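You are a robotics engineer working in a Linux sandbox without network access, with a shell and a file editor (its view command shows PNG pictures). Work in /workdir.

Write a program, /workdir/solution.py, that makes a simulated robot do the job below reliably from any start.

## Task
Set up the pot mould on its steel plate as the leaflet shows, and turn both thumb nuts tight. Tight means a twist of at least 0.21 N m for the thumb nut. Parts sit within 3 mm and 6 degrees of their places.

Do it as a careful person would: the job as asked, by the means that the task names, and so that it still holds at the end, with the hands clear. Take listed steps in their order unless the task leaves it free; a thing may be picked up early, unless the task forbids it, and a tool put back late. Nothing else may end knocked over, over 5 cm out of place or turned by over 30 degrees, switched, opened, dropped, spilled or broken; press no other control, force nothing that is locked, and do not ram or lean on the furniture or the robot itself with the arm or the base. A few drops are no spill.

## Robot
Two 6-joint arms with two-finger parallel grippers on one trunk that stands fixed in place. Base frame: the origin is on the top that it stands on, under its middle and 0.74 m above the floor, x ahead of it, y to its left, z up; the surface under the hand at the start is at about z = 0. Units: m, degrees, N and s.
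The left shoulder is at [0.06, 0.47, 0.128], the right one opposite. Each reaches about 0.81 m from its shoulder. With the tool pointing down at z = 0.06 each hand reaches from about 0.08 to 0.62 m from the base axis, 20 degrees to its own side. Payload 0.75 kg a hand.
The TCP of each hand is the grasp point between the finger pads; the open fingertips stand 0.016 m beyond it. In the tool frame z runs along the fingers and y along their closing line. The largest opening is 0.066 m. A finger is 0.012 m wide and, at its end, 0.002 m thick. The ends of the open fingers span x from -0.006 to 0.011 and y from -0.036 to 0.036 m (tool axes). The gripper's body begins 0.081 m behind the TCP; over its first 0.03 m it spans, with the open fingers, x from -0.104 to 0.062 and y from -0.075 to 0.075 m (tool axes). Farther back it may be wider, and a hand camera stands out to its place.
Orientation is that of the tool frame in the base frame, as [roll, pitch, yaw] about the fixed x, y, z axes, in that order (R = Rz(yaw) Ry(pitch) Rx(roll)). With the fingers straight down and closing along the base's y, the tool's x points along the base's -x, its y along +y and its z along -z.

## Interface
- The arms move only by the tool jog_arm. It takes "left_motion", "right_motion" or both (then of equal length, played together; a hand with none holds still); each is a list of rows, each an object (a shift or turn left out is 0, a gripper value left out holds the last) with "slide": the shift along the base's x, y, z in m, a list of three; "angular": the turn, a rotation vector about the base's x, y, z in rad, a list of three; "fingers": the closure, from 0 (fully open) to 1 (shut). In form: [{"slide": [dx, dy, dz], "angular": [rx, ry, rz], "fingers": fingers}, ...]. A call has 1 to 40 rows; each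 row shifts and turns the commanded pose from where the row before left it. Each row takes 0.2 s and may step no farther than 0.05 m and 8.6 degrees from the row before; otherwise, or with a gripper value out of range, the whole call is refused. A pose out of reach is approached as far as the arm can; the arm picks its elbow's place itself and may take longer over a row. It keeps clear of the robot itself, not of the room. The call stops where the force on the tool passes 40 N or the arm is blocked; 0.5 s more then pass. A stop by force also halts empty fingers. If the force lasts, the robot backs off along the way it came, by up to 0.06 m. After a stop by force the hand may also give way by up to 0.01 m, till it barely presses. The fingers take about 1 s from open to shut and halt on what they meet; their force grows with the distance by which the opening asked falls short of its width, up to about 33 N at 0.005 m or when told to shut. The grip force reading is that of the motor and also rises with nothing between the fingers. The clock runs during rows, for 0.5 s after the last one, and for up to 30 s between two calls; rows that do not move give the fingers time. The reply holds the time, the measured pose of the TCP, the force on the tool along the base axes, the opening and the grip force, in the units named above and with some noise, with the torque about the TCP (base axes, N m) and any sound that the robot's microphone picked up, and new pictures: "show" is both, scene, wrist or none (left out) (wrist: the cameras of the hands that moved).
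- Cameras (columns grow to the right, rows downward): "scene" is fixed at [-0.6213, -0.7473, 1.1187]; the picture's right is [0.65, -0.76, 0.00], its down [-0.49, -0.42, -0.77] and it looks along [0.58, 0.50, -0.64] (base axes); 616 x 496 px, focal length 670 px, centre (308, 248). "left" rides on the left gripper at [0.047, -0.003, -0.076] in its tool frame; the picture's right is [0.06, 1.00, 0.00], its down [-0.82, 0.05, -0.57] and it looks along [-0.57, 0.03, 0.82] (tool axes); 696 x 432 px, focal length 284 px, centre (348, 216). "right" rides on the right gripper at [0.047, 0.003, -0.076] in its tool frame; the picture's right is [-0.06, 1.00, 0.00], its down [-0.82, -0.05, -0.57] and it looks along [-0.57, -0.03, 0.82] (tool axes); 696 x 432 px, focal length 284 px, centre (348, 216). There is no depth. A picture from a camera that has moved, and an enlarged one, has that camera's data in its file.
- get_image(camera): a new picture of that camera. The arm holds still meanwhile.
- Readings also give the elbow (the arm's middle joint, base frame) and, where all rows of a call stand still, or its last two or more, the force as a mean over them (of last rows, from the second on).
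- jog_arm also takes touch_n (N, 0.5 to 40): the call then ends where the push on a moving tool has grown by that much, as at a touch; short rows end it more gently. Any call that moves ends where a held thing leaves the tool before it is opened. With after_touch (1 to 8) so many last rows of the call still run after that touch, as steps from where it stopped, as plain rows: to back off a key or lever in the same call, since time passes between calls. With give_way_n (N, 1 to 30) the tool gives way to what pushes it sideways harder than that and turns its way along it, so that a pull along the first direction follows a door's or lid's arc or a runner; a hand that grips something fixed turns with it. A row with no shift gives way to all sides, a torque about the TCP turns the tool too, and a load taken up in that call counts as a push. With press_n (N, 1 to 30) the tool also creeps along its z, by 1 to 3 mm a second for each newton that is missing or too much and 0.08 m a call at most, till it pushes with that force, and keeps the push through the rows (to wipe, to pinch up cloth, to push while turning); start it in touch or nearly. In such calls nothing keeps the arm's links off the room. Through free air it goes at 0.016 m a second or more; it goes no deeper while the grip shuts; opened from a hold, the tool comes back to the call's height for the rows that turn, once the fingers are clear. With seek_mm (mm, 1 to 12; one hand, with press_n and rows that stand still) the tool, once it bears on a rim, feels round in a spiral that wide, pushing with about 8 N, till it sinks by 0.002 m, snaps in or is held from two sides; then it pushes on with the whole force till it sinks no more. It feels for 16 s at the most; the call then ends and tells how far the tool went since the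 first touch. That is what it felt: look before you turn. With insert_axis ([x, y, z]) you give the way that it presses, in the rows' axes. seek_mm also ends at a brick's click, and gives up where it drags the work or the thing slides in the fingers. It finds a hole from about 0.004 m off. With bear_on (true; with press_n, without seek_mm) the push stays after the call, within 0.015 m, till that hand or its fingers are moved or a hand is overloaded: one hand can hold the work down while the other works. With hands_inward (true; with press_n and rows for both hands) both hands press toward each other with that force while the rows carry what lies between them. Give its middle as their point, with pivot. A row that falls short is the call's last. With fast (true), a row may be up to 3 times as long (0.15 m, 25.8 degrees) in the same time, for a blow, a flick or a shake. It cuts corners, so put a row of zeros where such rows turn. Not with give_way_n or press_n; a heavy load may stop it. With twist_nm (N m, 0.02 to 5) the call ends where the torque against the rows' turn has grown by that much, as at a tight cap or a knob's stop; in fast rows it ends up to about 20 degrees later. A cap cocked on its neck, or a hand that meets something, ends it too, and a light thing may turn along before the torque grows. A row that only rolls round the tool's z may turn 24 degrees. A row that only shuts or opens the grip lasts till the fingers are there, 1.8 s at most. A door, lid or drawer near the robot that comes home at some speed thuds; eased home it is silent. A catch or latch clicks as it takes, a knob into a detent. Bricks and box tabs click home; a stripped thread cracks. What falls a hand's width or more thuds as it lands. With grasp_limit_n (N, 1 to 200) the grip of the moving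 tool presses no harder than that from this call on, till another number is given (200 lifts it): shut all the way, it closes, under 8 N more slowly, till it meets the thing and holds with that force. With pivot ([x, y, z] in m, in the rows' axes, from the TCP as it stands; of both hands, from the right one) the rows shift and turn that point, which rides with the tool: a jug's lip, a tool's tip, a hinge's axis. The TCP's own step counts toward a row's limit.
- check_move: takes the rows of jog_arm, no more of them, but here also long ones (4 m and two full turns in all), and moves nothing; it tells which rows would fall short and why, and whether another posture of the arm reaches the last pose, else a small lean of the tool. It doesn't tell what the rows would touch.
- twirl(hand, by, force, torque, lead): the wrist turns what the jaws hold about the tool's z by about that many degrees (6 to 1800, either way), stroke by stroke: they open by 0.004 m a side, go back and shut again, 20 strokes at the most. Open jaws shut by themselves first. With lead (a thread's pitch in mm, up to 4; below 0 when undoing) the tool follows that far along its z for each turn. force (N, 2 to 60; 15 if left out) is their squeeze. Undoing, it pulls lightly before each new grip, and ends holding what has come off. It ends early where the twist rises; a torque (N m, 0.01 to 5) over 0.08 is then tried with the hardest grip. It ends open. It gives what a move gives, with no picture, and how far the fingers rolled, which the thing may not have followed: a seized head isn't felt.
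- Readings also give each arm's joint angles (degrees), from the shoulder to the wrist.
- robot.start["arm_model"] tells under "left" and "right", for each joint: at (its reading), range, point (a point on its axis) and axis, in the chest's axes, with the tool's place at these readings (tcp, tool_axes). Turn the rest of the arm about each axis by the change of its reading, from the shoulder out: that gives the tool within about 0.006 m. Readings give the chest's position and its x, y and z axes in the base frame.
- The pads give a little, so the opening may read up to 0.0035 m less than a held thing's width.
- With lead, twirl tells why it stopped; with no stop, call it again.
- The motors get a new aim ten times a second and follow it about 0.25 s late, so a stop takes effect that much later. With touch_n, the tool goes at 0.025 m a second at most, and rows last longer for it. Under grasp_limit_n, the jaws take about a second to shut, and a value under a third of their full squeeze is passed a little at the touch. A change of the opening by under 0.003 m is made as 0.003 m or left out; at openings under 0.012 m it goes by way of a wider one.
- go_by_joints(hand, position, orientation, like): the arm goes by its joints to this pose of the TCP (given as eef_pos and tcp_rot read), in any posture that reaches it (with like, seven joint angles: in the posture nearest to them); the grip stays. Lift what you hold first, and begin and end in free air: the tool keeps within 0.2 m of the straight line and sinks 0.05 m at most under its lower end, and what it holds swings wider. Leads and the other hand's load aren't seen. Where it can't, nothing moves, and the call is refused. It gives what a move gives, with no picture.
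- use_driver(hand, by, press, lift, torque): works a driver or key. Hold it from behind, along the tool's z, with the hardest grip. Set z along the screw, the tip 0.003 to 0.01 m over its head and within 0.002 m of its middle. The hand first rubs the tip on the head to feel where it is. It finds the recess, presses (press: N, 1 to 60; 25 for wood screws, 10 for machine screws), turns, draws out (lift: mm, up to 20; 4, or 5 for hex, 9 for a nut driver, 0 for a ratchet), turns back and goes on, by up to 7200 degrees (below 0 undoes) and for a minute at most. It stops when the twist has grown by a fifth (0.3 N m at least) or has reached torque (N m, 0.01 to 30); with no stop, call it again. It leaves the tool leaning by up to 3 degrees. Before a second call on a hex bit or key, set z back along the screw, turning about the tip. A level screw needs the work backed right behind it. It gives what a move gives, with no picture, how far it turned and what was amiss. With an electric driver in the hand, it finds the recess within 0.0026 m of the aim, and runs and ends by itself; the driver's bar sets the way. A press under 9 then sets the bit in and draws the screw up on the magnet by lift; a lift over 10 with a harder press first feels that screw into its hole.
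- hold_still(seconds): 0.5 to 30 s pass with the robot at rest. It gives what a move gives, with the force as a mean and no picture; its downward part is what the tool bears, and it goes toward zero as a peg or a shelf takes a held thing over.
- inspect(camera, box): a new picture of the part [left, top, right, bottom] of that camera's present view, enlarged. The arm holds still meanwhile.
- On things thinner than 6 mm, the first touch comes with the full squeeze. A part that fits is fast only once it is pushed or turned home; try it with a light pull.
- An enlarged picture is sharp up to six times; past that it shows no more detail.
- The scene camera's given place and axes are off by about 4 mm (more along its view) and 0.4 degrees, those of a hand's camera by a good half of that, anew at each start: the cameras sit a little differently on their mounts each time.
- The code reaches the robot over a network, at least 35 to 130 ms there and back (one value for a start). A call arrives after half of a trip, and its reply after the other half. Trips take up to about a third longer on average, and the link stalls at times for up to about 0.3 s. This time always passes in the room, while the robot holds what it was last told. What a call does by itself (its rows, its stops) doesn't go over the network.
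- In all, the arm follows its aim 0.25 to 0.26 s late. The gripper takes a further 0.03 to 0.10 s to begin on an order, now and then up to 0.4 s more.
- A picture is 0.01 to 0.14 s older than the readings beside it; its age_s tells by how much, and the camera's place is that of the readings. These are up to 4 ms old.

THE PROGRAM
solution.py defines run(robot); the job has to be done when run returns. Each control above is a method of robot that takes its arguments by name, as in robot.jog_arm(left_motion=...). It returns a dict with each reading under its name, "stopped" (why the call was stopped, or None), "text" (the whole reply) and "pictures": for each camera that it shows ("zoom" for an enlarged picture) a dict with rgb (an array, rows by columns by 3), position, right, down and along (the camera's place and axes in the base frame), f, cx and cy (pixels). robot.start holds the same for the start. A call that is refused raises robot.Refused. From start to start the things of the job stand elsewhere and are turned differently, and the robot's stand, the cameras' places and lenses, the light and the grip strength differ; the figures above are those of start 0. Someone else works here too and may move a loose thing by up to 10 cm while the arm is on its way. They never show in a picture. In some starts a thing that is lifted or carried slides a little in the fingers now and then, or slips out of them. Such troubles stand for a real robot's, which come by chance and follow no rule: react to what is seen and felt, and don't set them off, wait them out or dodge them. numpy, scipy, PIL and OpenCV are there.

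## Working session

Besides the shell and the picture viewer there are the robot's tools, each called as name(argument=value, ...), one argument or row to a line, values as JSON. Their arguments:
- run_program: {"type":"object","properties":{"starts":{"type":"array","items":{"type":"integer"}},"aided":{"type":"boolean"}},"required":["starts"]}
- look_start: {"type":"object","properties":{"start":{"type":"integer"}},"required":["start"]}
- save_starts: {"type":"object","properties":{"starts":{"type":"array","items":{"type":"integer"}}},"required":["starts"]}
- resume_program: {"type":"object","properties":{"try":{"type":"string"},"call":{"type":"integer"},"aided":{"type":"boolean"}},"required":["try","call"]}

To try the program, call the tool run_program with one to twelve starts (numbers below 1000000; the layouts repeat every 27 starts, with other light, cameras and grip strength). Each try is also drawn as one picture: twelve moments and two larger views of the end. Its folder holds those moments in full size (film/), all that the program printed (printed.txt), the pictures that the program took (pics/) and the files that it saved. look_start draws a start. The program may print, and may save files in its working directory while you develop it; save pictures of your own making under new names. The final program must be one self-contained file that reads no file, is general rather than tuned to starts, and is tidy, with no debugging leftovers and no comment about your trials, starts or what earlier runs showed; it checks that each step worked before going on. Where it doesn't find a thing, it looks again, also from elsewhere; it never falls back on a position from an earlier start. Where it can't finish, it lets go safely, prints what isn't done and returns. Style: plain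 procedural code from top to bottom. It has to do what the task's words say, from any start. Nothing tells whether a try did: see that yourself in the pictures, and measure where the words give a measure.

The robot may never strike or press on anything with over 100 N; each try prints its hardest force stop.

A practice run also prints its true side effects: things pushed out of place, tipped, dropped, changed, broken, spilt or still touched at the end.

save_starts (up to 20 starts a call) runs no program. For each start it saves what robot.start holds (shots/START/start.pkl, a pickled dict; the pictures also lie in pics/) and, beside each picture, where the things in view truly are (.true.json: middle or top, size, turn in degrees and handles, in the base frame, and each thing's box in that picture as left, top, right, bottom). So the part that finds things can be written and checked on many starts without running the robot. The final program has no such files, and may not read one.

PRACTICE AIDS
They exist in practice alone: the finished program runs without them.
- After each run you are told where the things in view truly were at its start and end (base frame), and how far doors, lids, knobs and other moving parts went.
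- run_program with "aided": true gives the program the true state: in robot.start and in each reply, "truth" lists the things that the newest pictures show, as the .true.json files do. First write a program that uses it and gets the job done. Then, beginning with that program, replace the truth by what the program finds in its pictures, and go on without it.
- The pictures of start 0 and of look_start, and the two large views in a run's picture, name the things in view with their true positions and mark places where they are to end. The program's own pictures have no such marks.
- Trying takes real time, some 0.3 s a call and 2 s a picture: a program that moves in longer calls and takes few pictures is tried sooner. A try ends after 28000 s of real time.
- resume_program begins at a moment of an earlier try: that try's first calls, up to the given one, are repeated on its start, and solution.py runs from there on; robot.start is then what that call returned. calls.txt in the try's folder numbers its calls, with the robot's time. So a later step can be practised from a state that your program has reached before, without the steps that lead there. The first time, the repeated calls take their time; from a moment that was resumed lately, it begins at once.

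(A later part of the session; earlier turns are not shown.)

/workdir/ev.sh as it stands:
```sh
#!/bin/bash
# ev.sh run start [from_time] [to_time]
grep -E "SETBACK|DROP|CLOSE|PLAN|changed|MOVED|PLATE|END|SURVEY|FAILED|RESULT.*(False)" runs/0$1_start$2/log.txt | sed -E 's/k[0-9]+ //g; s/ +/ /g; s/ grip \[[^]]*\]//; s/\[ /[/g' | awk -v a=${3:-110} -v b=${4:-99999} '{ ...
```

```bash
cd /workdir && ls runs | tail -12 && W=170 ./ev.sh 39 75 | head -80
```

```text
037_start7
037_start8
037_start9
038_start2
039_start69
039_start70
039_start71
039_start72
039_start73
039_start74
039_start75
039_start76
[150] PLAN long wall left seated tilt 10 cost 0.6 [0.346 0.437 -0. ] [0.285 -0.052 0.01 ] [-0. 0. 1.]
[214] PLAN long wall left seated tilt 28 cost 1.6 [0.172 0.267 0. ] [0.377 -0.052 0.01 ] [0. -0. 1.]
[255] changed 0.1 0.1 9.7 / -0.1 0.0 -0.0 True
[267] changed 0.1 0.2 9.7 / -0.2 0.0 -0.0 True
[276] changed -0.1 -0.7 10.0 / 1.3 -0.0 0.2 True
[281] changed -0.1 -0.7 10.1 / 1.3 -0.0 0.2 True
[296] PLAN end wall left seated tilt 0 cost 0.3 [0.28 0.286 0. ] [0.331 0.013 0.01 ] [-0. -0. 1.]
[359] PLAN end wall right seated tilt 28 cost 3.5 [0.316 0.152 -0. ] [0.331 -0.118 0.01 ] [0. 0. 1.]
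[478] PLAN collar right seated tilt 0 cost 0.5 [0.474 -0.338 -0. ] [0.331 -0.052 0.039] [-0. 0. 1.]
[504] SURVEY 1 collar 475.3 -339.7 -0.0 / -0.0 0.0 7.4
[504] PLAN collar right seated tilt 0 cost 0.5 [0.475 -0.34 -0. ] [0.331 -0.052 0.039] [0. -0. 1.]
[535] SURVEY 1 collar 536.1 -312.0 -0.0 / -0.0 -0.0 5.5
[535] PLAN collar right seated tilt 0 cost 0.5 [0.536 -0.312 -0. ] [0.331 -0.052 0.039] [0. -0. 1.]
[566] SURVEY 1 collar 537.1 -312.5 -0.0 / -0.0 -0.0 5.6
[566] PLAN collar right seated tilt 0 cost 0.7 [0.537 -0.312 -0. ] [0.331 -0.052 0.039] [0. -0. 1.]
[634] SETBACK a long wall has fallen over
[706] SURVEY 2 end wall 323.5 12.1 18.9 / 5.5 -1.1 177.9
[724] SURVEY 3 end wall 315.0 -98.2 2.2 / 7.0 -1.5 -22.2
[812] SETBACK not found: long wall
[856] SURVEY 2 long wall 371.2 -51.6 70.5 /119.9 -132.9 0.1
[890] CLOSE long wall 0.63 [372. -53. 41.] [-0. 0.01 1. ] 
[890] PLAN end wall left transfer tilt 10 cost 2.9 [0.324 0.012 0.019] [0.09 -0. 0. ] [0. 0. 1.]
[923] PLAN end wall left transfer tilt 0 cost 2.8 [0.311 0.015 0.019] [0.09 -0. 0. ] [0. 0. 1.]
[949] changed -0.0 8.0 11.9 / -1.0 -0.0 0.0 True
[954] changed 0.0 7.8 11.5 / -0.9 -0.0 0.1 True
[966] RESULT end wall True False -4.1 0.1 0.0 / -0.0 -0.0 -0.6 
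[966] PLAN collar right transfer tilt 0 cost 9.8 [0.328 -0.052 0.039] [0.27 -0.3 0. ] [0. 0. 1.]
[1011] SURVEY 1 collar 305.7 -37.7 -0.0 / -0.0 -0.0 83.8
[1011] PLAN long wall left transfer tilt 10 cost 5.8 [0.37 -0.053 0.01 ] [0.208 0.15 0. ] [0. 0. 1.]
[1022] PLAN long wall right transfer tilt 0 cost 3.6 [0.381 -0.053 0.01 ] [0.178 -0.21 0. ] [0. 0. 1.]
[1085] SETBACK no hand can bring the end wall to its seat
[1134] SURVEY 2 end wall 308.5 -105.4 13.1 / 6.2 1.0 -22.3
[1160] CLOSE end wall 0.77 [304. -112. 43.] [-0.09 -0.01 -1. ] 
[1160] PLAN end wall right transfer tilt 0 cost 5.0 [0.302 -0.111 0.012] [0.09 -0.15 0. ] [0. 0. 1.]
[1234] RESULT end wall False False -2.3 -3.7 0.0 / 0.0 -0.0 -3.5 
[1269] SURVEY 2 end wall 97.5 -50.8 29.5 / 75.7 50.4 50.1
[1298] CLOSE end wall 0.8 [124. -65. 31.] [-0.05 1. 0.07] 
[1298] PLAN collar right transfer tilt 0 cost 8.8 [0.306 -0.038 -0. ] [0.48 -0.3 0. ] [0. 0. 1.]
[1355] SURVEY 2 collar 134.0 -142.3 0.0 / -0.0 -0.0 37.8
[1355] PLAN long wall right seated tilt 0 cost 0.1 [0.18 -0.208 0. ] [0.377 -0.052 0.01 ] [0. -0. 1.]
[1432] SURVEY 5 long wall 26.3 -152.1 3.8 /-82.8 34.3 -34.5
[1446] SETBACK the left arm finds no clear way
[1482] PLAN long wall right transfer tilt 90 cost 11.4 [0.026 -0.152 0.004] [0.3 -0.271 0.006] [0. -1. -0.]
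[1576] changed -3.0 -1.2 1.7 / 2.5 -12.2 -0.2 True
[1588] SETBACK something holds the right arm up
[1595] PLAN set down long wall [0.511 -0.091 0.021] [0.19 -0.98 0.1 ]
[1631] RESULT long wall False False 1.9 2.5 2.4 / 1.1 -1.1 0.2 
[1665] SURVEY 2 long wall 513.5 -91.8 7.2 /-89.3 -0.5 0.1
[1696] CLOSE long wall 0.66 [512. -60. 8.] [-0. -1. 0.01] 
[1696] PLAN long wall right transfer tilt 90 cost 10.6 [0.512 -0.091 0.006] [0.149 0.182 0.078] [-1. 0. 0.]
[1779] PLAN long wall left transfer tilt 36 cost 6.6 [0.15 0.184 0.078] [0.208 0.15 0. ] [0. 0. 1.]
[1837] PLAN long wall left seated tilt 28 cost 1.4 [0.208 0.151 0. ] [0.377 -0.052 0.01 ] [0. -0. 1.]
[1844] MOVED collar -0.8603140012178887 41.70467277872641
[1844] MOVED end wall -1.136734483945604 23.254581769290052
[1888] SURVEY 1 collar 356.9 -210.5 0.0 / 0.0 -0.0 103.9
[1903] SURVEY 2 end wall 184.6 -30.8 5.5 / 65.0 74.2 72.4
[1930] CLOSE end wall 0.89 [214. -27. 5.] [-0. 1. -0.01] 
[1930] PLAN collar right transfer tilt 0 cost 2.7 [0.357 -0.21 0. ] [0.09 -0.21 0. ] [0. 0. 1.]
[1966] SURVEY 1 collar 351.8 -207.0 0.0 / 0.0 -0.0 104.2
[1966] PLAN collar right transfer tilt 0 cost 2.8 [0.352 -0.207 0. ] [0.09 -0.21 0. ] [0. 0. 1.]
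[2003] SURVEY 1 collar 350.8 -202.8 0.0 / 0.0 0.0 -76.2
[2003] PLAN collar right transfer tilt 10 cost 3.0 [0.351 -0.203 0. ] [0.09 -0.21 0. ] [0. 0. 1.]
[2040] SURVEY 1 collar 351.9 -204.5 0.0 / 0.0 -0.0 104.0
[2040] PLAN collar right transfer tilt 10 cost 3.0 [0.352 -0.205 0. ] [0.09 -0.21 0. ] [0. 0. 1.]
[2050] PLAN collar right transfer tilt 0 cost 2.7 [0.357 -0.21 -0. ] [0.09 -0.21 0. ] [0. 0. 1.]
[2082] SURVEY 1 collar 351.2 -204.9 0.0 / 0.0 -0.0 104.1
[2082] PLAN collar right transfer tilt 10 cost 3.0 [0.351 -0.205 0. ] [0.09 -0.21 0. ] [0. 0. 1.]
[2092] PLAN collar right transfer tilt 0 cost 2.7 [0.357 -0.21 -0. ] [0.09 -0.21 0. ] [0. 0. 1.]
[2126] SURVEY 1 collar 357.1 -205.0 0.0 / 0.0 0.0 -78.0
[2126] PLAN collar right transfer tilt 0 cost 2.8 [0.357 -0.205 0. ] [0.09 -0.21 0. ] [0. 0. 1.]
[2162] SURVEY 1 collar 351.8 -204.5 0.0 / 0.0 -0.0 103.9
[2162] PLAN collar right transfer tilt 10 cost 3.0 [0.352 -0.205 0. ] [0.09 -0.21 0. ] [0. 0. 1.]
[2172] PLAN collar right transfer tilt 10 cost 2.9 [0.357 -0.211 -0. ] [0.09 -0.21 0. ] [0. 0. 1.]
[2202] changed 0.4 0.5 -10.5 / 0.5 -14.0 1.2 False
[2202] SETBACK the collar has slid too far in the fingers
[2210] PLAN set down collar [0.089 -0.21 0.011] [0.13 -0. 0.99]
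[2225] changed 0.5 0.0 -1.2 / 0.0 7.5 0.3 True
[2235] RESULT collar False False 1.4 -0.1 -1.0 / 0.6 1.7 -1.4 
[2277] SURVEY 2 collar 89.4 -208.5 7.8 / -1.8 -4.1 -0.3
[2308] CLOSE collar 0.84 [88. -207. 15.] [0.07 -0.03 1. ] 
```

```bash
cd /workdir && cat src/job.py
```

```text
# ---------------------------------------------------------------- moving one part

TIPS = np.array([(-8, 0, 16), (12, 0, 16)]) * MM
# The height over the plate's foot at which each kind first meets the mould on its way down.
ENTRY = {"core": 0.022, "long wall": 0.016, "end wall": 0.072, "collar": 0.072, "bar": 0.102, "pin": 0.086, "nut": 0.102}
# How nearly (mm) each kind has to be lined up for that, along and across itself.
AIM = {"core": (1, 1), "long wall": (0.7, 0.6), "end wall": (1, 0.4), "collar": (0.8, 0.8), "bar": (0.6, 0.6),
       "pin": (0.6, 0.6), "nut": (0.6, 0.6)}


def hang(thing, parent):
    thing["T"], thing["parent"] = (pose() if parent is None else inv(world(parent))) @ world(thing), parent


def foot_of(part):
    """The corners of the part's foot, in the frame that it hangs on."""
    x, y = 0.85 * part["shape"]["corners"][:, :2].max(0)
    return carry(part["T"], [(-x, -y, 0), (-x, y, 0), (x, -y, 0), (x, y, 0)])


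def post_watcher(arm, part, end, rise, postures):
    """Bring the other hand to where it sees the part's end from the side and is clear of these postures of the arm."""
    watcher = other_arm(arm)
    low, high = part["shape"]["corners"].min(0), part["shape"]["corners"].max(0)
    points = carry(end, [(x, 0, z) for x in (low[0], 0, high[0]) for z in (rise - 0.02, rise, rise + 0.7 * high[2])])
    heading = outward(watcher, end[:3, 3])
    if high[0] > 0.03:
        askew = (heading - yaw_of(end)) % 180 - 90
        heading -= askew - np.clip(askew, -45, 45)
    planned = [body for q in postures for body in arm_bodies(arm, q)]
    for _ in range(2):
        q = viewpoint(watcher, points, 0.27, 35, heading, standing() + planned + arm_bodies(arm))
        if q is not None and travel(watcher, q):
            return
        make_way(arm, arm_bodies(watcher))
    make_way(watcher, planned)


def take(arm, part, plan):
    """Grip the part and lift it. Tells whether the hand has it."""
    grip, planned_at = plan["T"], world(part)
    reach(arm, plan["up"][-1], FULL_OPENING)
    if not look_at_part(arm, part):
        part["failures"].append(((arm["side"], plan["number"]), planned_at))
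        part["T"] = planned_at
        forget(part)
    if not all_in_place(arm):
        return False
    change = gap(planned_at, world(part))
    if np.linalg.norm(change[:3]) > 0.006 or np.linalg.norm(change[3:]) > 0.1:
        return False
    goal = world(part) @ grip
    depth = min(corners_of(part)[:, 2].max() - carry(goal, TIPS)[:, 2].min(), 0.012 * len(plan["up"]) - 0.03)
    top = off_part(goal, 0.012 * (len(plan["up"]) - 1))
    set_fingers(arm, plan["opening"])
    there = (slide(arm, off_part(goal, depth + 0.016), learn=1.0) and settle(arm, off_part(goal, depth + 0.006), TIPS, gauge(goal, 1.2, 0.7))
             and dip(arm, goal))
    log("  at grip", there, fmt(gap(goal, arm["hand"]["T"])))  #DEV
    if there:
        set_fingers(arm, 0)
    log("  gripped", arm["opening"], fmt(gap(goal, arm["hand"]["T"])))  #DEV
    if not there or abs(arm["opening"] - plan["width"] + 0.001) > 0.004:
        part["failures"].append(((arm["side"], plan["number"]), planned_at))
        set_fingers(arm, plan["opening"])
        slide(arm, top)
        return False
    part["origin"] = world(part)
    hang(part, arm["hand"])
    part["T"] = nudged(inv(grip), gap(inv(grip), part["T"]) * (1, 0, 1, 0, 1, 0))
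    arm["held"] = part
    slide(arm, off_part(goal, 0.015), 0.004)
    slide(arm, top, learn=1.0)
    log("  lifted", arm["opening"], fmt(gap(top, arm["hand"]["T"])))  #DEV
    return True


def lower(arm, goal):
    """Go down to the goal, and a little beyond it, till something holds the hand up."""
    start = aimed_pose(arm)
    way = gap(start, goal)
    z, lag = start[2, 3], arm["hand"]["T"][2, 3] - start[2, 3]
    while (left := arm["hand"]["T"][2, 3] - goal[2, 3]) > -0.0015:
        z -= 0.0045
        aim = nudged(start, way * min((start[2, 3] - z) / np.clip(-way[2], 1e-4, 0.015), 1))
        aim[2, 3] = z
        went = dip(arm, aim)
        behind = arm["hand"]["T"][2, 3] - z
        log("   lower", f"{(z - goal[2, 3]) * 1e3:.1f} lag {lag * 1e3:.1f}", fmt(gap(aim, arm["hand"]["T"])), CELL["reply"][arm["side"] + "_wrist_force"])  #DEV
        if not went or behind - lag > (0.004 if left < 0.004 else 0.006):
            break
        lag += np.clip(behind - lag, -0.001, 0.0005)


def let_go(arm, part, opening, rise):
    hang(part, None)
    arm["held"] = None
    start = aimed_pose(arm)
    set_fingers(arm, opening)
    slide(arm, off_part(start, 0.03), 0.004)
    slide(arm, off_part(start, rise), learn=1.0)


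def look_in_hand(arm, part):
    """Measure the held part, which may have slid or swung between the pads. Tells whether it was seen."""
    by_faces = "wall" in part["kind"] and abs(part["T"][1, 1]) > 0.9
    doubt, before = spread((1, 0.05, 1), (0.003, 1, 0.1)) if by_faces else spread(2, 2), part["T"]
    for step in (1, 2.5):
        slid = pose_grid(before, PAD, ranged(8, 1) * step, [0], ranged(10, 1) * step, [0], ranged(14, 1) * step, [0])
        if look_at_work(arm, part, (before[None], doubt), (slid, doubt)):
            return True
        part["T"] = before
    return False


def place_for(part, plan):
    """Where the part is to go, by what was last seen of the mould."""
    places = seats_for(part["kind"]) if plan["seated"] else [plan["end"]]
    return min(places, key=lambda place: np.linalg.norm(gap(place, plan["end"])))


def goal_over(arm, part, plan, height):
    """The hand's pose that holds the part this high over its place. If that is far from the plan, its way is checked anew."""
    place, grip = place_for(part, plan), inv(part["T"])
    change = gap(plan["end"] @ plan["T"], place @ grip)
    if np.linalg.norm(change[:3]) > 0.008 or np.linalg.norm(change[3:]) > 0.09:
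        way = way_up(arm["side"], part, lifted(place, plan["fall"]), grip, arm["opening"], -0.002, 0.048)
        log("  changed", fmt(change), bool(way))  #DEV
        watcher = arm_bodies(other_arm(arm))
        if not way or any(room_at(arm["side"], q, gripper_balls(arm["opening"]), watcher, 0.01) < -0.002 for q in way):
            raise Failed(f"the {part['kind']} has slid too far in the fingers")
    return lifted(place, height) @ grip


def line_up(arm, part, plan, height):
    """Hold the part this high over its place, by sight."""
    allowed = gauge(plan["end"], *(AIM[part["kind"]] if plan["seated"] else (1, 1) if lean_of(plan["end"]) > 1 else (2.5, 2.5)))
    goal = goal_over(arm, part, plan, height)
    slide(arm, lifted(goal, 0.01), learn=1.0)
    for attempt in range(4):
        if not any(settle(arm, goal, foot_of(part), allowed) for _ in range(2)):
            raise Failed(f"something holds the {arm['side']} arm up")
        if not look_in_hand(arm, part) and plan["seated"]:
            raise Failed(f"the {part['kind']} can't be made out in the fingers")
        goal = goal_over(arm, part, plan, height)
        miss = sideways_miss(arm, goal, foot_of(part), allowed)
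        log("  line up", fmt(gap(pose(), inv(place_for(part, plan)) @ lifted(world(part), -height))), f"miss {miss:.2f}")  #DEV
        if miss < 1.2 + 0.3 * attempt:
            break


def enter(arm, part, mouth):
    """Dip the part, lined up, into its seat, whose mouth is at this height. Tells whether its whole foot went in."""
    depth = world(part)[2, 3] - mouth + 0.0048
    for step in (depth, 0.004):
        if not dip(arm, lifted(aimed_pose(arm), -step)):
            break
        look_in_hand(arm, part)
        depths = mouth - carry(arm["hand"]["T"], foot_of(part))[:, 2]
        log("  dip", part["kind"], (depths * 1e3).round(1), fmt(gap(pose(), inv(place_for(part, {"seated": True, "end": world(part)})) @ world(part))))  #DEV
        if depths.min() > 0.003:
            return True
        if np.ptp(depths) > 0.003:
            break
    return False


def sits_at(part, place):
    """Whether the part has gone all the way down to this place."""
    off = inv(place) @ world(part)
    aside = np.linalg.norm((carry(off, part["shape"]["middle"]) - part["shape"]["middle"])[:2])
    if part["kind"] == "nut":
        return aside < 0.003 and off[2, 3] < 0.004 and lean_of(off) < 9
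    corners = part["shape"]["corners"]
    in_line = part["kind"] == "pin" or abs(yaw_of(off)) < 4
    return aside < 0.0035 and abs(carry(off, corners) - corners)[:, 2].max() < 0.0026 and lean_of(off) < 4 and in_line


def levelled(part, place):
    """The part's pose with the height and lean of this place."""
    middle = part["shape"]["middle"]
    T = pose(carry(part["T"], middle), turn((0, 0, gap(place, part["T"])[5])) @ place[:3, :3]) @ pose(-middle)
    return lifted(T, place[2, 3] - T[2, 3])


def push_to_rim(arm, wall, place):
    """Move the long wall outward along the floor of the recess, so that the end walls find room."""
    for _ in range(4):
        inward = carry(inv(place) @ arm["hand"]["T"], foot_of(wall))[:, 1].mean()
        log("  inward", round(inward * 1e3, 1))  #DEV
        if inward < 0:
            break
        dip(arm, pose(-place[:3, 1] * 0.002) @ aimed_pose(arm))
        look_in_hand(arm, wall)
    ease_off(arm)


def bring_down(arm, part, plan):
    """Lower the part to its place, or in one go to the height from which it slides there."""
    if plan["fall"]:
        if world(part)[2, 3] > plan["end"][2, 3] + plan["fall"] + 0.01:
            dip(arm, lifted(place_for(part, plan), plan["fall"] - 0.002) @ inv(part["T"]))
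            log("  held at", fmt(gap(pose(), inv(place_for(part, plan)) @ world(part))))  #DEV
        return
    for _ in range(3):
        lower(arm, place_for(part, plan) @ inv(part["T"]))
        ease_off(arm)
        look_in_hand(arm, part)
        log("  held at", fmt(gap(pose(), inv(place_for(part, plan)) @ world(part))))  #DEV
        if world(part)[2, 3] < plan["end"][2, 3] + 0.004:
            break
    if plan["seated"] and part["kind"] == "long wall":
        push_to_rim(arm, part, place_for(part, plan))


def put(arm, part, plan):
    """Carry the part to the plan's end and set it there."""
    kind, posted = part["kind"], other_arm(arm)["aim"]
    rise = ENTRY[kind] - plan["end"][2, 3] if plan["seated"] else 0.0
    reach(arm, plan["down"][-1])
    if other_arm(arm)["aim"] is not posted:
        post_watcher(arm, part, plan["end"], rise, [plan["down"][0]])
    look_in_hand(arm, part)
    for _ in range(10):
        line_up(arm, part, plan, rise + 0.004)
        if not plan["seated"] or enter(arm, part, ENTRY[kind]):
            break
        slide(arm, lifted(aimed_pose(arm), 0.02), 0.004)
        look_in_hand(arm, part)
    else:
        raise Failed(f"the {kind} doesn't go into its seat")
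    bring_down(arm, part, plan)
    end = place_for(part, plan)
    let_go(arm, part, plan["free"], 0.012 * (len(plan["down"]) - 1))
    heights, near = np.arange(0, max(world(part)[2, 3] - end[2, 3], 0) / MM + 3), end[:3, 3]
    part["T"] = end if plan["seated"] else levelled(part, end)
    level = pose_grid(part["T"], near, ranged(2, 0.5), ranged(2, 0.5), [0], [0], [0], ranged(3, 1))
    askew = pose_grid(part["T"], near, ranged(2, 1), ranged(2, 1), heights, [0], [0], ranged(3, 1.5))
    seen = look_at_work(arm, part, (level, UPRIGHT_SPREAD if lean_of(end) < 1 else spread(2, 2)), (askew, spread(2, 2)))
    log("  RESULT", kind, seen, sits_at(part, end), fmt(gap(pose(), inv(end) @ part["T"])), spy(part, True))  #DEV
    part["fell"] = not seen or lean_of(part["T"]) > 4
    if not seen:
        forget(part)
    elif not plan["seated"]:
        part["T"] = levelled(part, end)


# ---------------------------------------------------------------- turning a nut

NUT_SEAT, NUT_RISE, THREAD_PITCH = 0.086, 0.04, 0.00125
NUT_TWIST = 0.33


def hand_on_nut(nut, heading, tilt, height):
    middle = np.r_[world(nut)[:2, 3], height + (16 + 0.02 * abs(tilt)) * MM]
    return pose(middle) @ spin("z", heading) @ spin("y", tilt) @ spin("x", 180) @ pose((0, 0, -PAD[2]))


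def plan_strokes(nut):
    """The hand, its tilt and the range of its headings for turning the nut."""
    bodies, gripper, options = standing(nut), gripper_balls(FULL_OPENING), []
    for side, tilt in itertools.product(ARMS, TILTS):
        sweep = []
        for heading in range(0, 720, 5):
            low, high = (reachable(side, hand_on_nut(nut, heading, tilt, NUT_SEAT + rise)) for rise in (0, NUT_RISE))
            usable = low is not None and high is not None and room_at(side, low, gripper, bodies) > 0.002
            if sweep and (not usable or abs(low - sweep[-1][1]).max() > 0.5):
                span = sweep[-1][0] - sweep[0][0]
                if span >= 50:
                    cost = (tilt / 25) ** 2 + 2 / (span // 45) + np.mean([strain(q) for _, q in sweep])
                    options.append((cost, side, tilt, sweep[0][0], sweep[-1][0]))
                sweep = []
            if usable:
                sweep.append((heading, low))
    if not options:
        raise Failed("no hand can turn the nut")
    return min(options)[1:]


def look_at_nut(arm, nut):
    guesses = pose_grid(nut["T"], nut["T"][:3, 3], [0], [0], ranged(6, 1), [0], [0], ranged(21, 3))
    if not look_at_work(arm, nut, (guesses, spread((0.05, 0.05, 2), (0.003, 0.003, 4)))):
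        nut["doubted"] = nut["fell"] = True
        raise Failed("a nut isn't on its stud")


def swing(arm, nut, tilt, start, stop, rise=0.0, **stops):
    """Lead the hand round the nut's axis from one heading to another, on the nut or this far over it."""
    height, shares = world(nut)[2, 3], np.linspace(0, 1, int(abs(stop - start) / 10) + 2)[1:]
    sink = THREAD_PITCH * max(start - stop, 0) / 360
    poses = [hand_on_nut(nut, start + (stop - start) * k, tilt, max(height - sink * k, NUT_SEAT) + rise) for k in shares]
    return move(arm, [joints_to(arm, T) for T in poses], 0.03 if rise else 0.012, 0.0, turning=bool(tilt or rise), **stops)


def grip_nut(arm, nut, heading, tilt):
    """Come down on the nut and grip it by two flats. Tells whether the fingers have it so."""
    goal = hand_on_nut(nut, heading, tilt, world(nut)[2, 3])
    slide(arm, lifted(goal, 0.024), learn=1.0)
    if not settle(arm, lifted(goal, 0.014), TIPS, gauge(goal, 0.8, 1)) or not dip(arm, goal):
        return False
    if not tilt:
        arm["way"] = np.zeros(6)
        move(arm, [joints_to(arm, goal)], learn=0.0, turning=False)
    set_fingers(arm, 0)
    log("   nut gripped", arm["opening"], fmt(gap(goal, arm["hand"]["T"])))  #DEV
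    return abs(arm["opening"] - GRIPS["nut"][0]["width"] + 0.0008) < 0.0012


def twist_home(arm, nut, tilt, heading, last, running):
    """Turn the nut in small steps while the wrist's twist grows. Gives the heading and whether it got tight."""
    width, twists = arm["opening"], [0]
    while heading - 2 >= last and len(twists) < 25:
        swing(arm, nut, tilt, heading, heading - 2)
        heading -= 2
        twists.append(-arm["twist"] - running)
        log("   twist", round(heading), round(twists[-1], 2), arm["opening"], fmt(gap(hand_on_nut(nut, heading, tilt, world(nut)[2, 3]), arm["hand"]["T"])))  #DEV
        if min(twists[-2:]) > NUT_TWIST or (arm["opening"] > width + 0.0004 and max(twists) > 0.8 * NUT_TWIST):
            return heading, True
    return heading, False


def tighten(nut):
    """Turn the nut down its stud, stroke by stroke, till the wrist feels it tight."""
    side, tilt, last, first = plan_strokes(nut)
    log("PLAN tighten", side, tilt, last, first)  #DEV
    arm, running, near, tight, heading = ARMS[side], [0.1], False, False, first
    above = reachable(side, hand_on_nut(nut, first, tilt, NUT_SEAT + NUT_RISE))
    sweep = [reachable(side, hand_on_nut(nut, heading, tilt, NUT_SEAT)) for heading in range(last, first + 1, 5)]
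    post_watcher(arm, nut, world(nut), 0, [above] + sweep[::5] + sweep[-1:])
    reach(arm, above, FULL_OPENING)
    for _ in range(12 + 3000 // (first - last - 25)):
        look_at_nut(arm, nut)
        height, start = world(nut)[2, 3], first - (first - yaw_of(world(nut)) - 22.5) % 45
        log("  nut at", round(height * 1e3, 1), round(yaw_of(world(nut))), spy(nut))  #DEV
        if tight and height < NUT_SEAT + 0.0012:
            nut["tight"] = True
            log("  RESULT tighten", fmt(gap(pose(), nut["T"])), spy(nut, True))  #DEV
            return
        swing(arm, nut, tilt, heading, start, NUT_SEAT + NUT_RISE - height)
        heading, tight = start, False
        if grip_nut(arm, nut, start, tilt):
            if near:
                heading, tight = twist_home(arm, nut, tilt, start, last, np.median(running))
                near = heading - 2 < last and -arm["twist"] > np.median(running) + 0.1
            else:
                near = not swing(arm, nut, tilt, start, last, twist_nm=0.15)
                running += [-arm["twist"]] * (not near)
                heading = last + (yaw_of(arm["hand"]["T"]) - last + 10) % 360 - 10
                log("   stroke", round(start), round(heading), near, round(-arm["twist"], 2), arm["opening"], fmt(gap(hand_on_nut(nut, heading, tilt, height), arm["hand"]["T"])))  #DEV
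        set_fingers(arm, FULL_OPENING)
        height = max(height - THREAD_PITCH * (start - heading) / 360, NUT_SEAT)
        nut["T"] = inv(CELL["plate"]["T"]) @ flat(*world(nut)[:2, 3], heading - 22.5, height)
        slide(arm, hand_on_nut(nut, heading, tilt, NUT_SEAT + NUT_RISE), 0.006)
    raise Failed("a nut doesn't come tight")


# ---------------------------------------------------------------- the job

ORDER = ("core", "long wall", "end wall", "collar", "bar", "pin", "nut")
SEATS = {"core": [flat(0, 0, yaw, 0.01) for yaw in (0, 180)],
         "long wall": [spin("z", yaw) @ flat(0, -0.0462, 0, 0.01) for yaw in (0, 180)],
         "collar": [flat(0, 0, yaw, 0.0395) for yaw in (0, 180)],
         "bar": [flat(0, 0, yaw, 0.072) for yaw in (0, 180)],
         "pin": [flat(x, 0, yaw, 0.0435) for x in (-0.026, 0.026) for yaw in range(0, 360, 30)],
         "nut": [flat(x, 0, yaw, 0.094) for x in (-0.108, 0.108) for yaw in range(0, 360, 45)]}


def seated(kind):
    return [thing for thing in THINGS if thing["kind"] == kind and thing["parent"] is CELL["plate"]]


def groove_seats():
    """The end walls' places between the grooves of the long walls, as these stand."""
    grooves = np.array([sorted(carry(wall["T"], [(-0.066, 0.004, 0.04), (0.066, 0.004, 0.04)]).tolist())
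                        for wall in seated("long wall")])
    return [flat(*(a + b)[:2] / 2, np.degrees(np.arctan2(*(b - a)[1::-1])) + yaw, 0.01)
            for a, b in zip(*grooves) for yaw in (0, 180)]


def seats_for(kind):
    """The free seats for this kind, in the base frame."""
    seats = groove_seats() if kind == "end wall" else SEATS[kind]
    return [CELL["plate"]["T"] @ seat for seat in seats
            if all(np.linalg.norm(gap(seat, thing["T"])[:2]) > 0.02 for thing in seated(kind))]


def take_seat(part):
    """Count the part to the mould if it sits in one of the free seats. Tells whether it does."""
    seats = [seat for seat in seats_for(part["kind"]) if sits_at(part, seat)]
    if seats:
        seat = min(seats, key=lambda place: np.linalg.norm(gap(place, part["T"])))
        part.update(T=seat if part["kind"] == "end wall" else levelled(part, seat), fell=False)
        hang(part, CELL["plate"])
    return bool(seats)


def lies_on_plate(part):
    return (abs(carry(inv(CELL["plate"]["T"]) @ world(part), part["shape"]["points"])[:, :2]) < (0.13, 0.08)).all(1).any()


def move_one(parts, seats):
    """Make the next move that brings one of these parts to one of the seats or, without seats, to a free spot."""
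    kind = parts[0]["kind"]
    plans = [(plan_move(part, seats), part) for part in parts]
    plans = [(plan, part) for plan, part in plans if plan]
    if not plans:
        for part in parts:
            part.update(doubted=True, failures=[], fell=part["fell"] or lies_on_plate(part))
        raise Failed(f"no hand can bring the {kind} to its seat")
    plan, part = min(plans, key=lambda pair: pair[0]["cost"])
    arm, origin = ARMS[plan["side"]], world(part)
    log("PLAN", kind, plan["side"], "seated" if plan["seated"] else "transfer", f"tilt {180 - lean_of(plan['T']):.0f} cost {plan['cost']:.1f} grip {(carry(plan['T'], PAD) * 1e3).round()}", world(part)[:3, 3].round(3), plan["end"][:3, 3].round(3), plan["end"][2, :3].round(1))  #DEV
    rise = ENTRY[kind] - plan["end"][2, 3] if plan["seated"] else 0
    post_watcher(arm, part, plan["end"], rise, [plan[way][k] for way in ("up", "down") for k in (0, -1)])
    try:
        if take(arm, part, plan):
            put(arm, part, plan)
    except Failed:
        part["failures"].append(((plan["side"], plan["number"]), origin))
        raise


def next_step():
    """Do the next thing that the job needs. Tells whether there was one."""
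    if not all(known(thing) for thing in THINGS):
        survey()
        return True
    loose = [thing for kind in ORDER for thing in THINGS if thing["kind"] == kind and thing["parent"] is None]
    due = [part for part in loose if part["kind"] == loose[0]["kind"]]
    if any(take_seat(part) for part in due):
        return True
    strays = sorted(filter(lies_on_plate, loose), key=lambda part: -middle_of(part)[2])
    slack = [nut for nut in seated("nut") if not nut["tight"]]
    if strays:
        move_one(strays[:1], seats_for(due[0]["kind"]) if len(strays) == 1 and strays[0]["kind"] == due[0]["kind"] else [])
    elif slack:
        tighten(slack[0])
    elif due:
        move_one(due, seats_for(due[0]["kind"]))
    return bool(slack or loose)


# ---------------------------------------------------------------- setbacks

def back_out(arm):
    """Take the hand straight up, with what it holds, over all the parts."""
    if not arm["held"]:
        set_fingers(arm, min(max(arm["opening"], 0.012) + 0.008, FULL_OPENING))
    lowest = corners_of(*arm["fingers"].values(), *[arm["held"]] * bool(arm["held"]))[:, 2].min()
    for rise in np.arange(OVER_PARTS - lowest, 0, -0.02):
        if reachable(arm["side"], off_part(aimed_pose(arm), rise)) is not None:
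            slide(arm, off_part(aimed_pose(arm), rise), 0.005)
            break


def set_down(arm):
    """Put what the hand holds back where it was, or on a free spot, and if need be turned as it hangs."""
    part = arm["held"]
    look_in_hand(arm, part)
    origin, grip, free = part["origin"], inv(part["T"]), min(arm["opening"] + 0.01, FULL_OPENING)
    spots = [origin] if room_between(load_balls(part["shape"], origin), standing()) > 0.005 else []
    for rest in (origin, world(part)):
        spots += [spot for group in itertools.islice(free_spots(part, [rest]), 100) for spot in group]
    for spot in spots:
        down = way_up(arm["side"], part, spot, grip, free, 0.0005, 0.048)
        if down:
            log("PLAN set down", part["kind"], spot[:3, 3].round(3), spot[2, :3].round(2))  #DEV
            post_watcher(arm, part, spot, 0, [down[0], down[-1]])
            put(arm, part, {"T": grip, "end": spot, "down": down, "free": free, "seated": False, "fall": 0.0})
            return
    raise Failed(f"there is no room for the {part['kind']}")


def recover():
    """Free the hands, and forget the places that are in doubt. What stood on a doubted part has to be found anew as well."""
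    for arm in ARMS.values():
        back_out(arm)
    for arm in ARMS.values():
        if arm["held"]:
            set_down(arm)
    for kind, later in zip(ORDER, range(1, len(ORDER))):
        if any(part["doubted"] for part in seated(kind)):
            for part in (part for other in ORDER[later:] for part in seated(other)):
                part["doubted"] = part["fell"] = True
    for thing in reversed(THINGS):
        if thing["doubted"]:
            forget(thing)


def assemble():
    """Work through the job. After a setback, go on from what is then seen."""
    setbacks, upset = 0, False
    for _ in range(120):
        checkpoint()  #DEV
        try:
            if upset:
                recover()
                upset = False
            elif not next_step():
                return
        except (Failed, CELL["robot"].Refused, np.linalg.LinAlgError) as trouble:
            log("SETBACK", trouble)  #DEV
            setbacks, upset = setbacks + 1, True
            if setbacks > 12:
                raise
    raise Failed("the parts don't stay in their seats")


def withdraw(arm):
    """Lower what the hand still holds till it bears on something, let it go, and raise the arm."""
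    part = arm["held"]
    if part:
        lower(arm, lifted(arm["hand"]["T"], -corners_of(part)[:, 2].min()))
        let_go(arm, part, min(arm["opening"] + 0.01, FULL_OPENING), 0.04)
    back_out(arm)
    make_way(arm, arm_bodies(other_arm(arm)))


# ---------------------------------------------------------------- from the start to the end

def begin(robot):
    start = robot.start
    THINGS[:] = [dict(node(None, SHAPES[kind]), kind=kind, last=None, fell=False, doubted=False, tight=False, failures=[])
                 for kind in KINDS]
    CELL.update({"robot": robot, "fixtures": node(pose(), FIXTURES), "plate": THINGS[0], "sightings": [],
                 "floor": OVER_ALL, "back limit": 0.9, "side limit": SIDE_WALL - 0.02})
    ARMS.update({side: new_arm(side, start) for side in SHOULDER})
    cameras = {"scene": node(camera_pose(start["pictures"]["scene"])), **{side: ARMS[side]["camera"] for side in ARMS}}
    CELL["lenses"] = {name: make_view(start["pictures"][name], cameras[name]) for name in cameras}


def get_bearings():
    """Find the plate and the leaflet, and learn both arms' errors."""
    plate, leaflet = THINGS[:2]
    views = first_look()
    for arm in ARMS.values():
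        make_way(other_arm(arm), arm_bodies(arm))
        views += calibrate(arm)
    log("calibrated", CELL["misfit"], CELL["plate"]["T"][:3, 3].round(4), yaw_of(CELL["plate"]["T"]), [np.degrees(a["errors"][:6]).round(1) for a in ARMS.values()])  #DEV
    fit_thing(views, leaflet, 24, spread(4, 1))
    CELL["back limit"], CELL["plate axis"] = corners_of(leaflet)[:, 0].max(), plate["T"][:3, 0]


def run(robot):
    begin(robot)
    troubles = (Failed, robot.Refused, np.linalg.LinAlgError)
    try:
        get_bearings()
        assemble()
    except troubles as trouble:
        print("Stopped:", trouble)
        log("FAILED", trouble)  #DEV
    for arm in ARMS.values():
        try:
            withdraw(arm)
        except troubles as trouble:
            print(f"The {arm['side']} arm stays where it is:", trouble)
    undone = [f"seat the {part['kind']}" for part in THINGS if part["kind"] in ORDER and part["parent"] is not CELL["plate"]]
    undone += ["tighten the nut" for part in THINGS if part["kind"] == "nut" and not part["tight"]]
    print("Not done: " + ", ".join(undone) if undone else "The mould is set up and both nuts are tight.")
```

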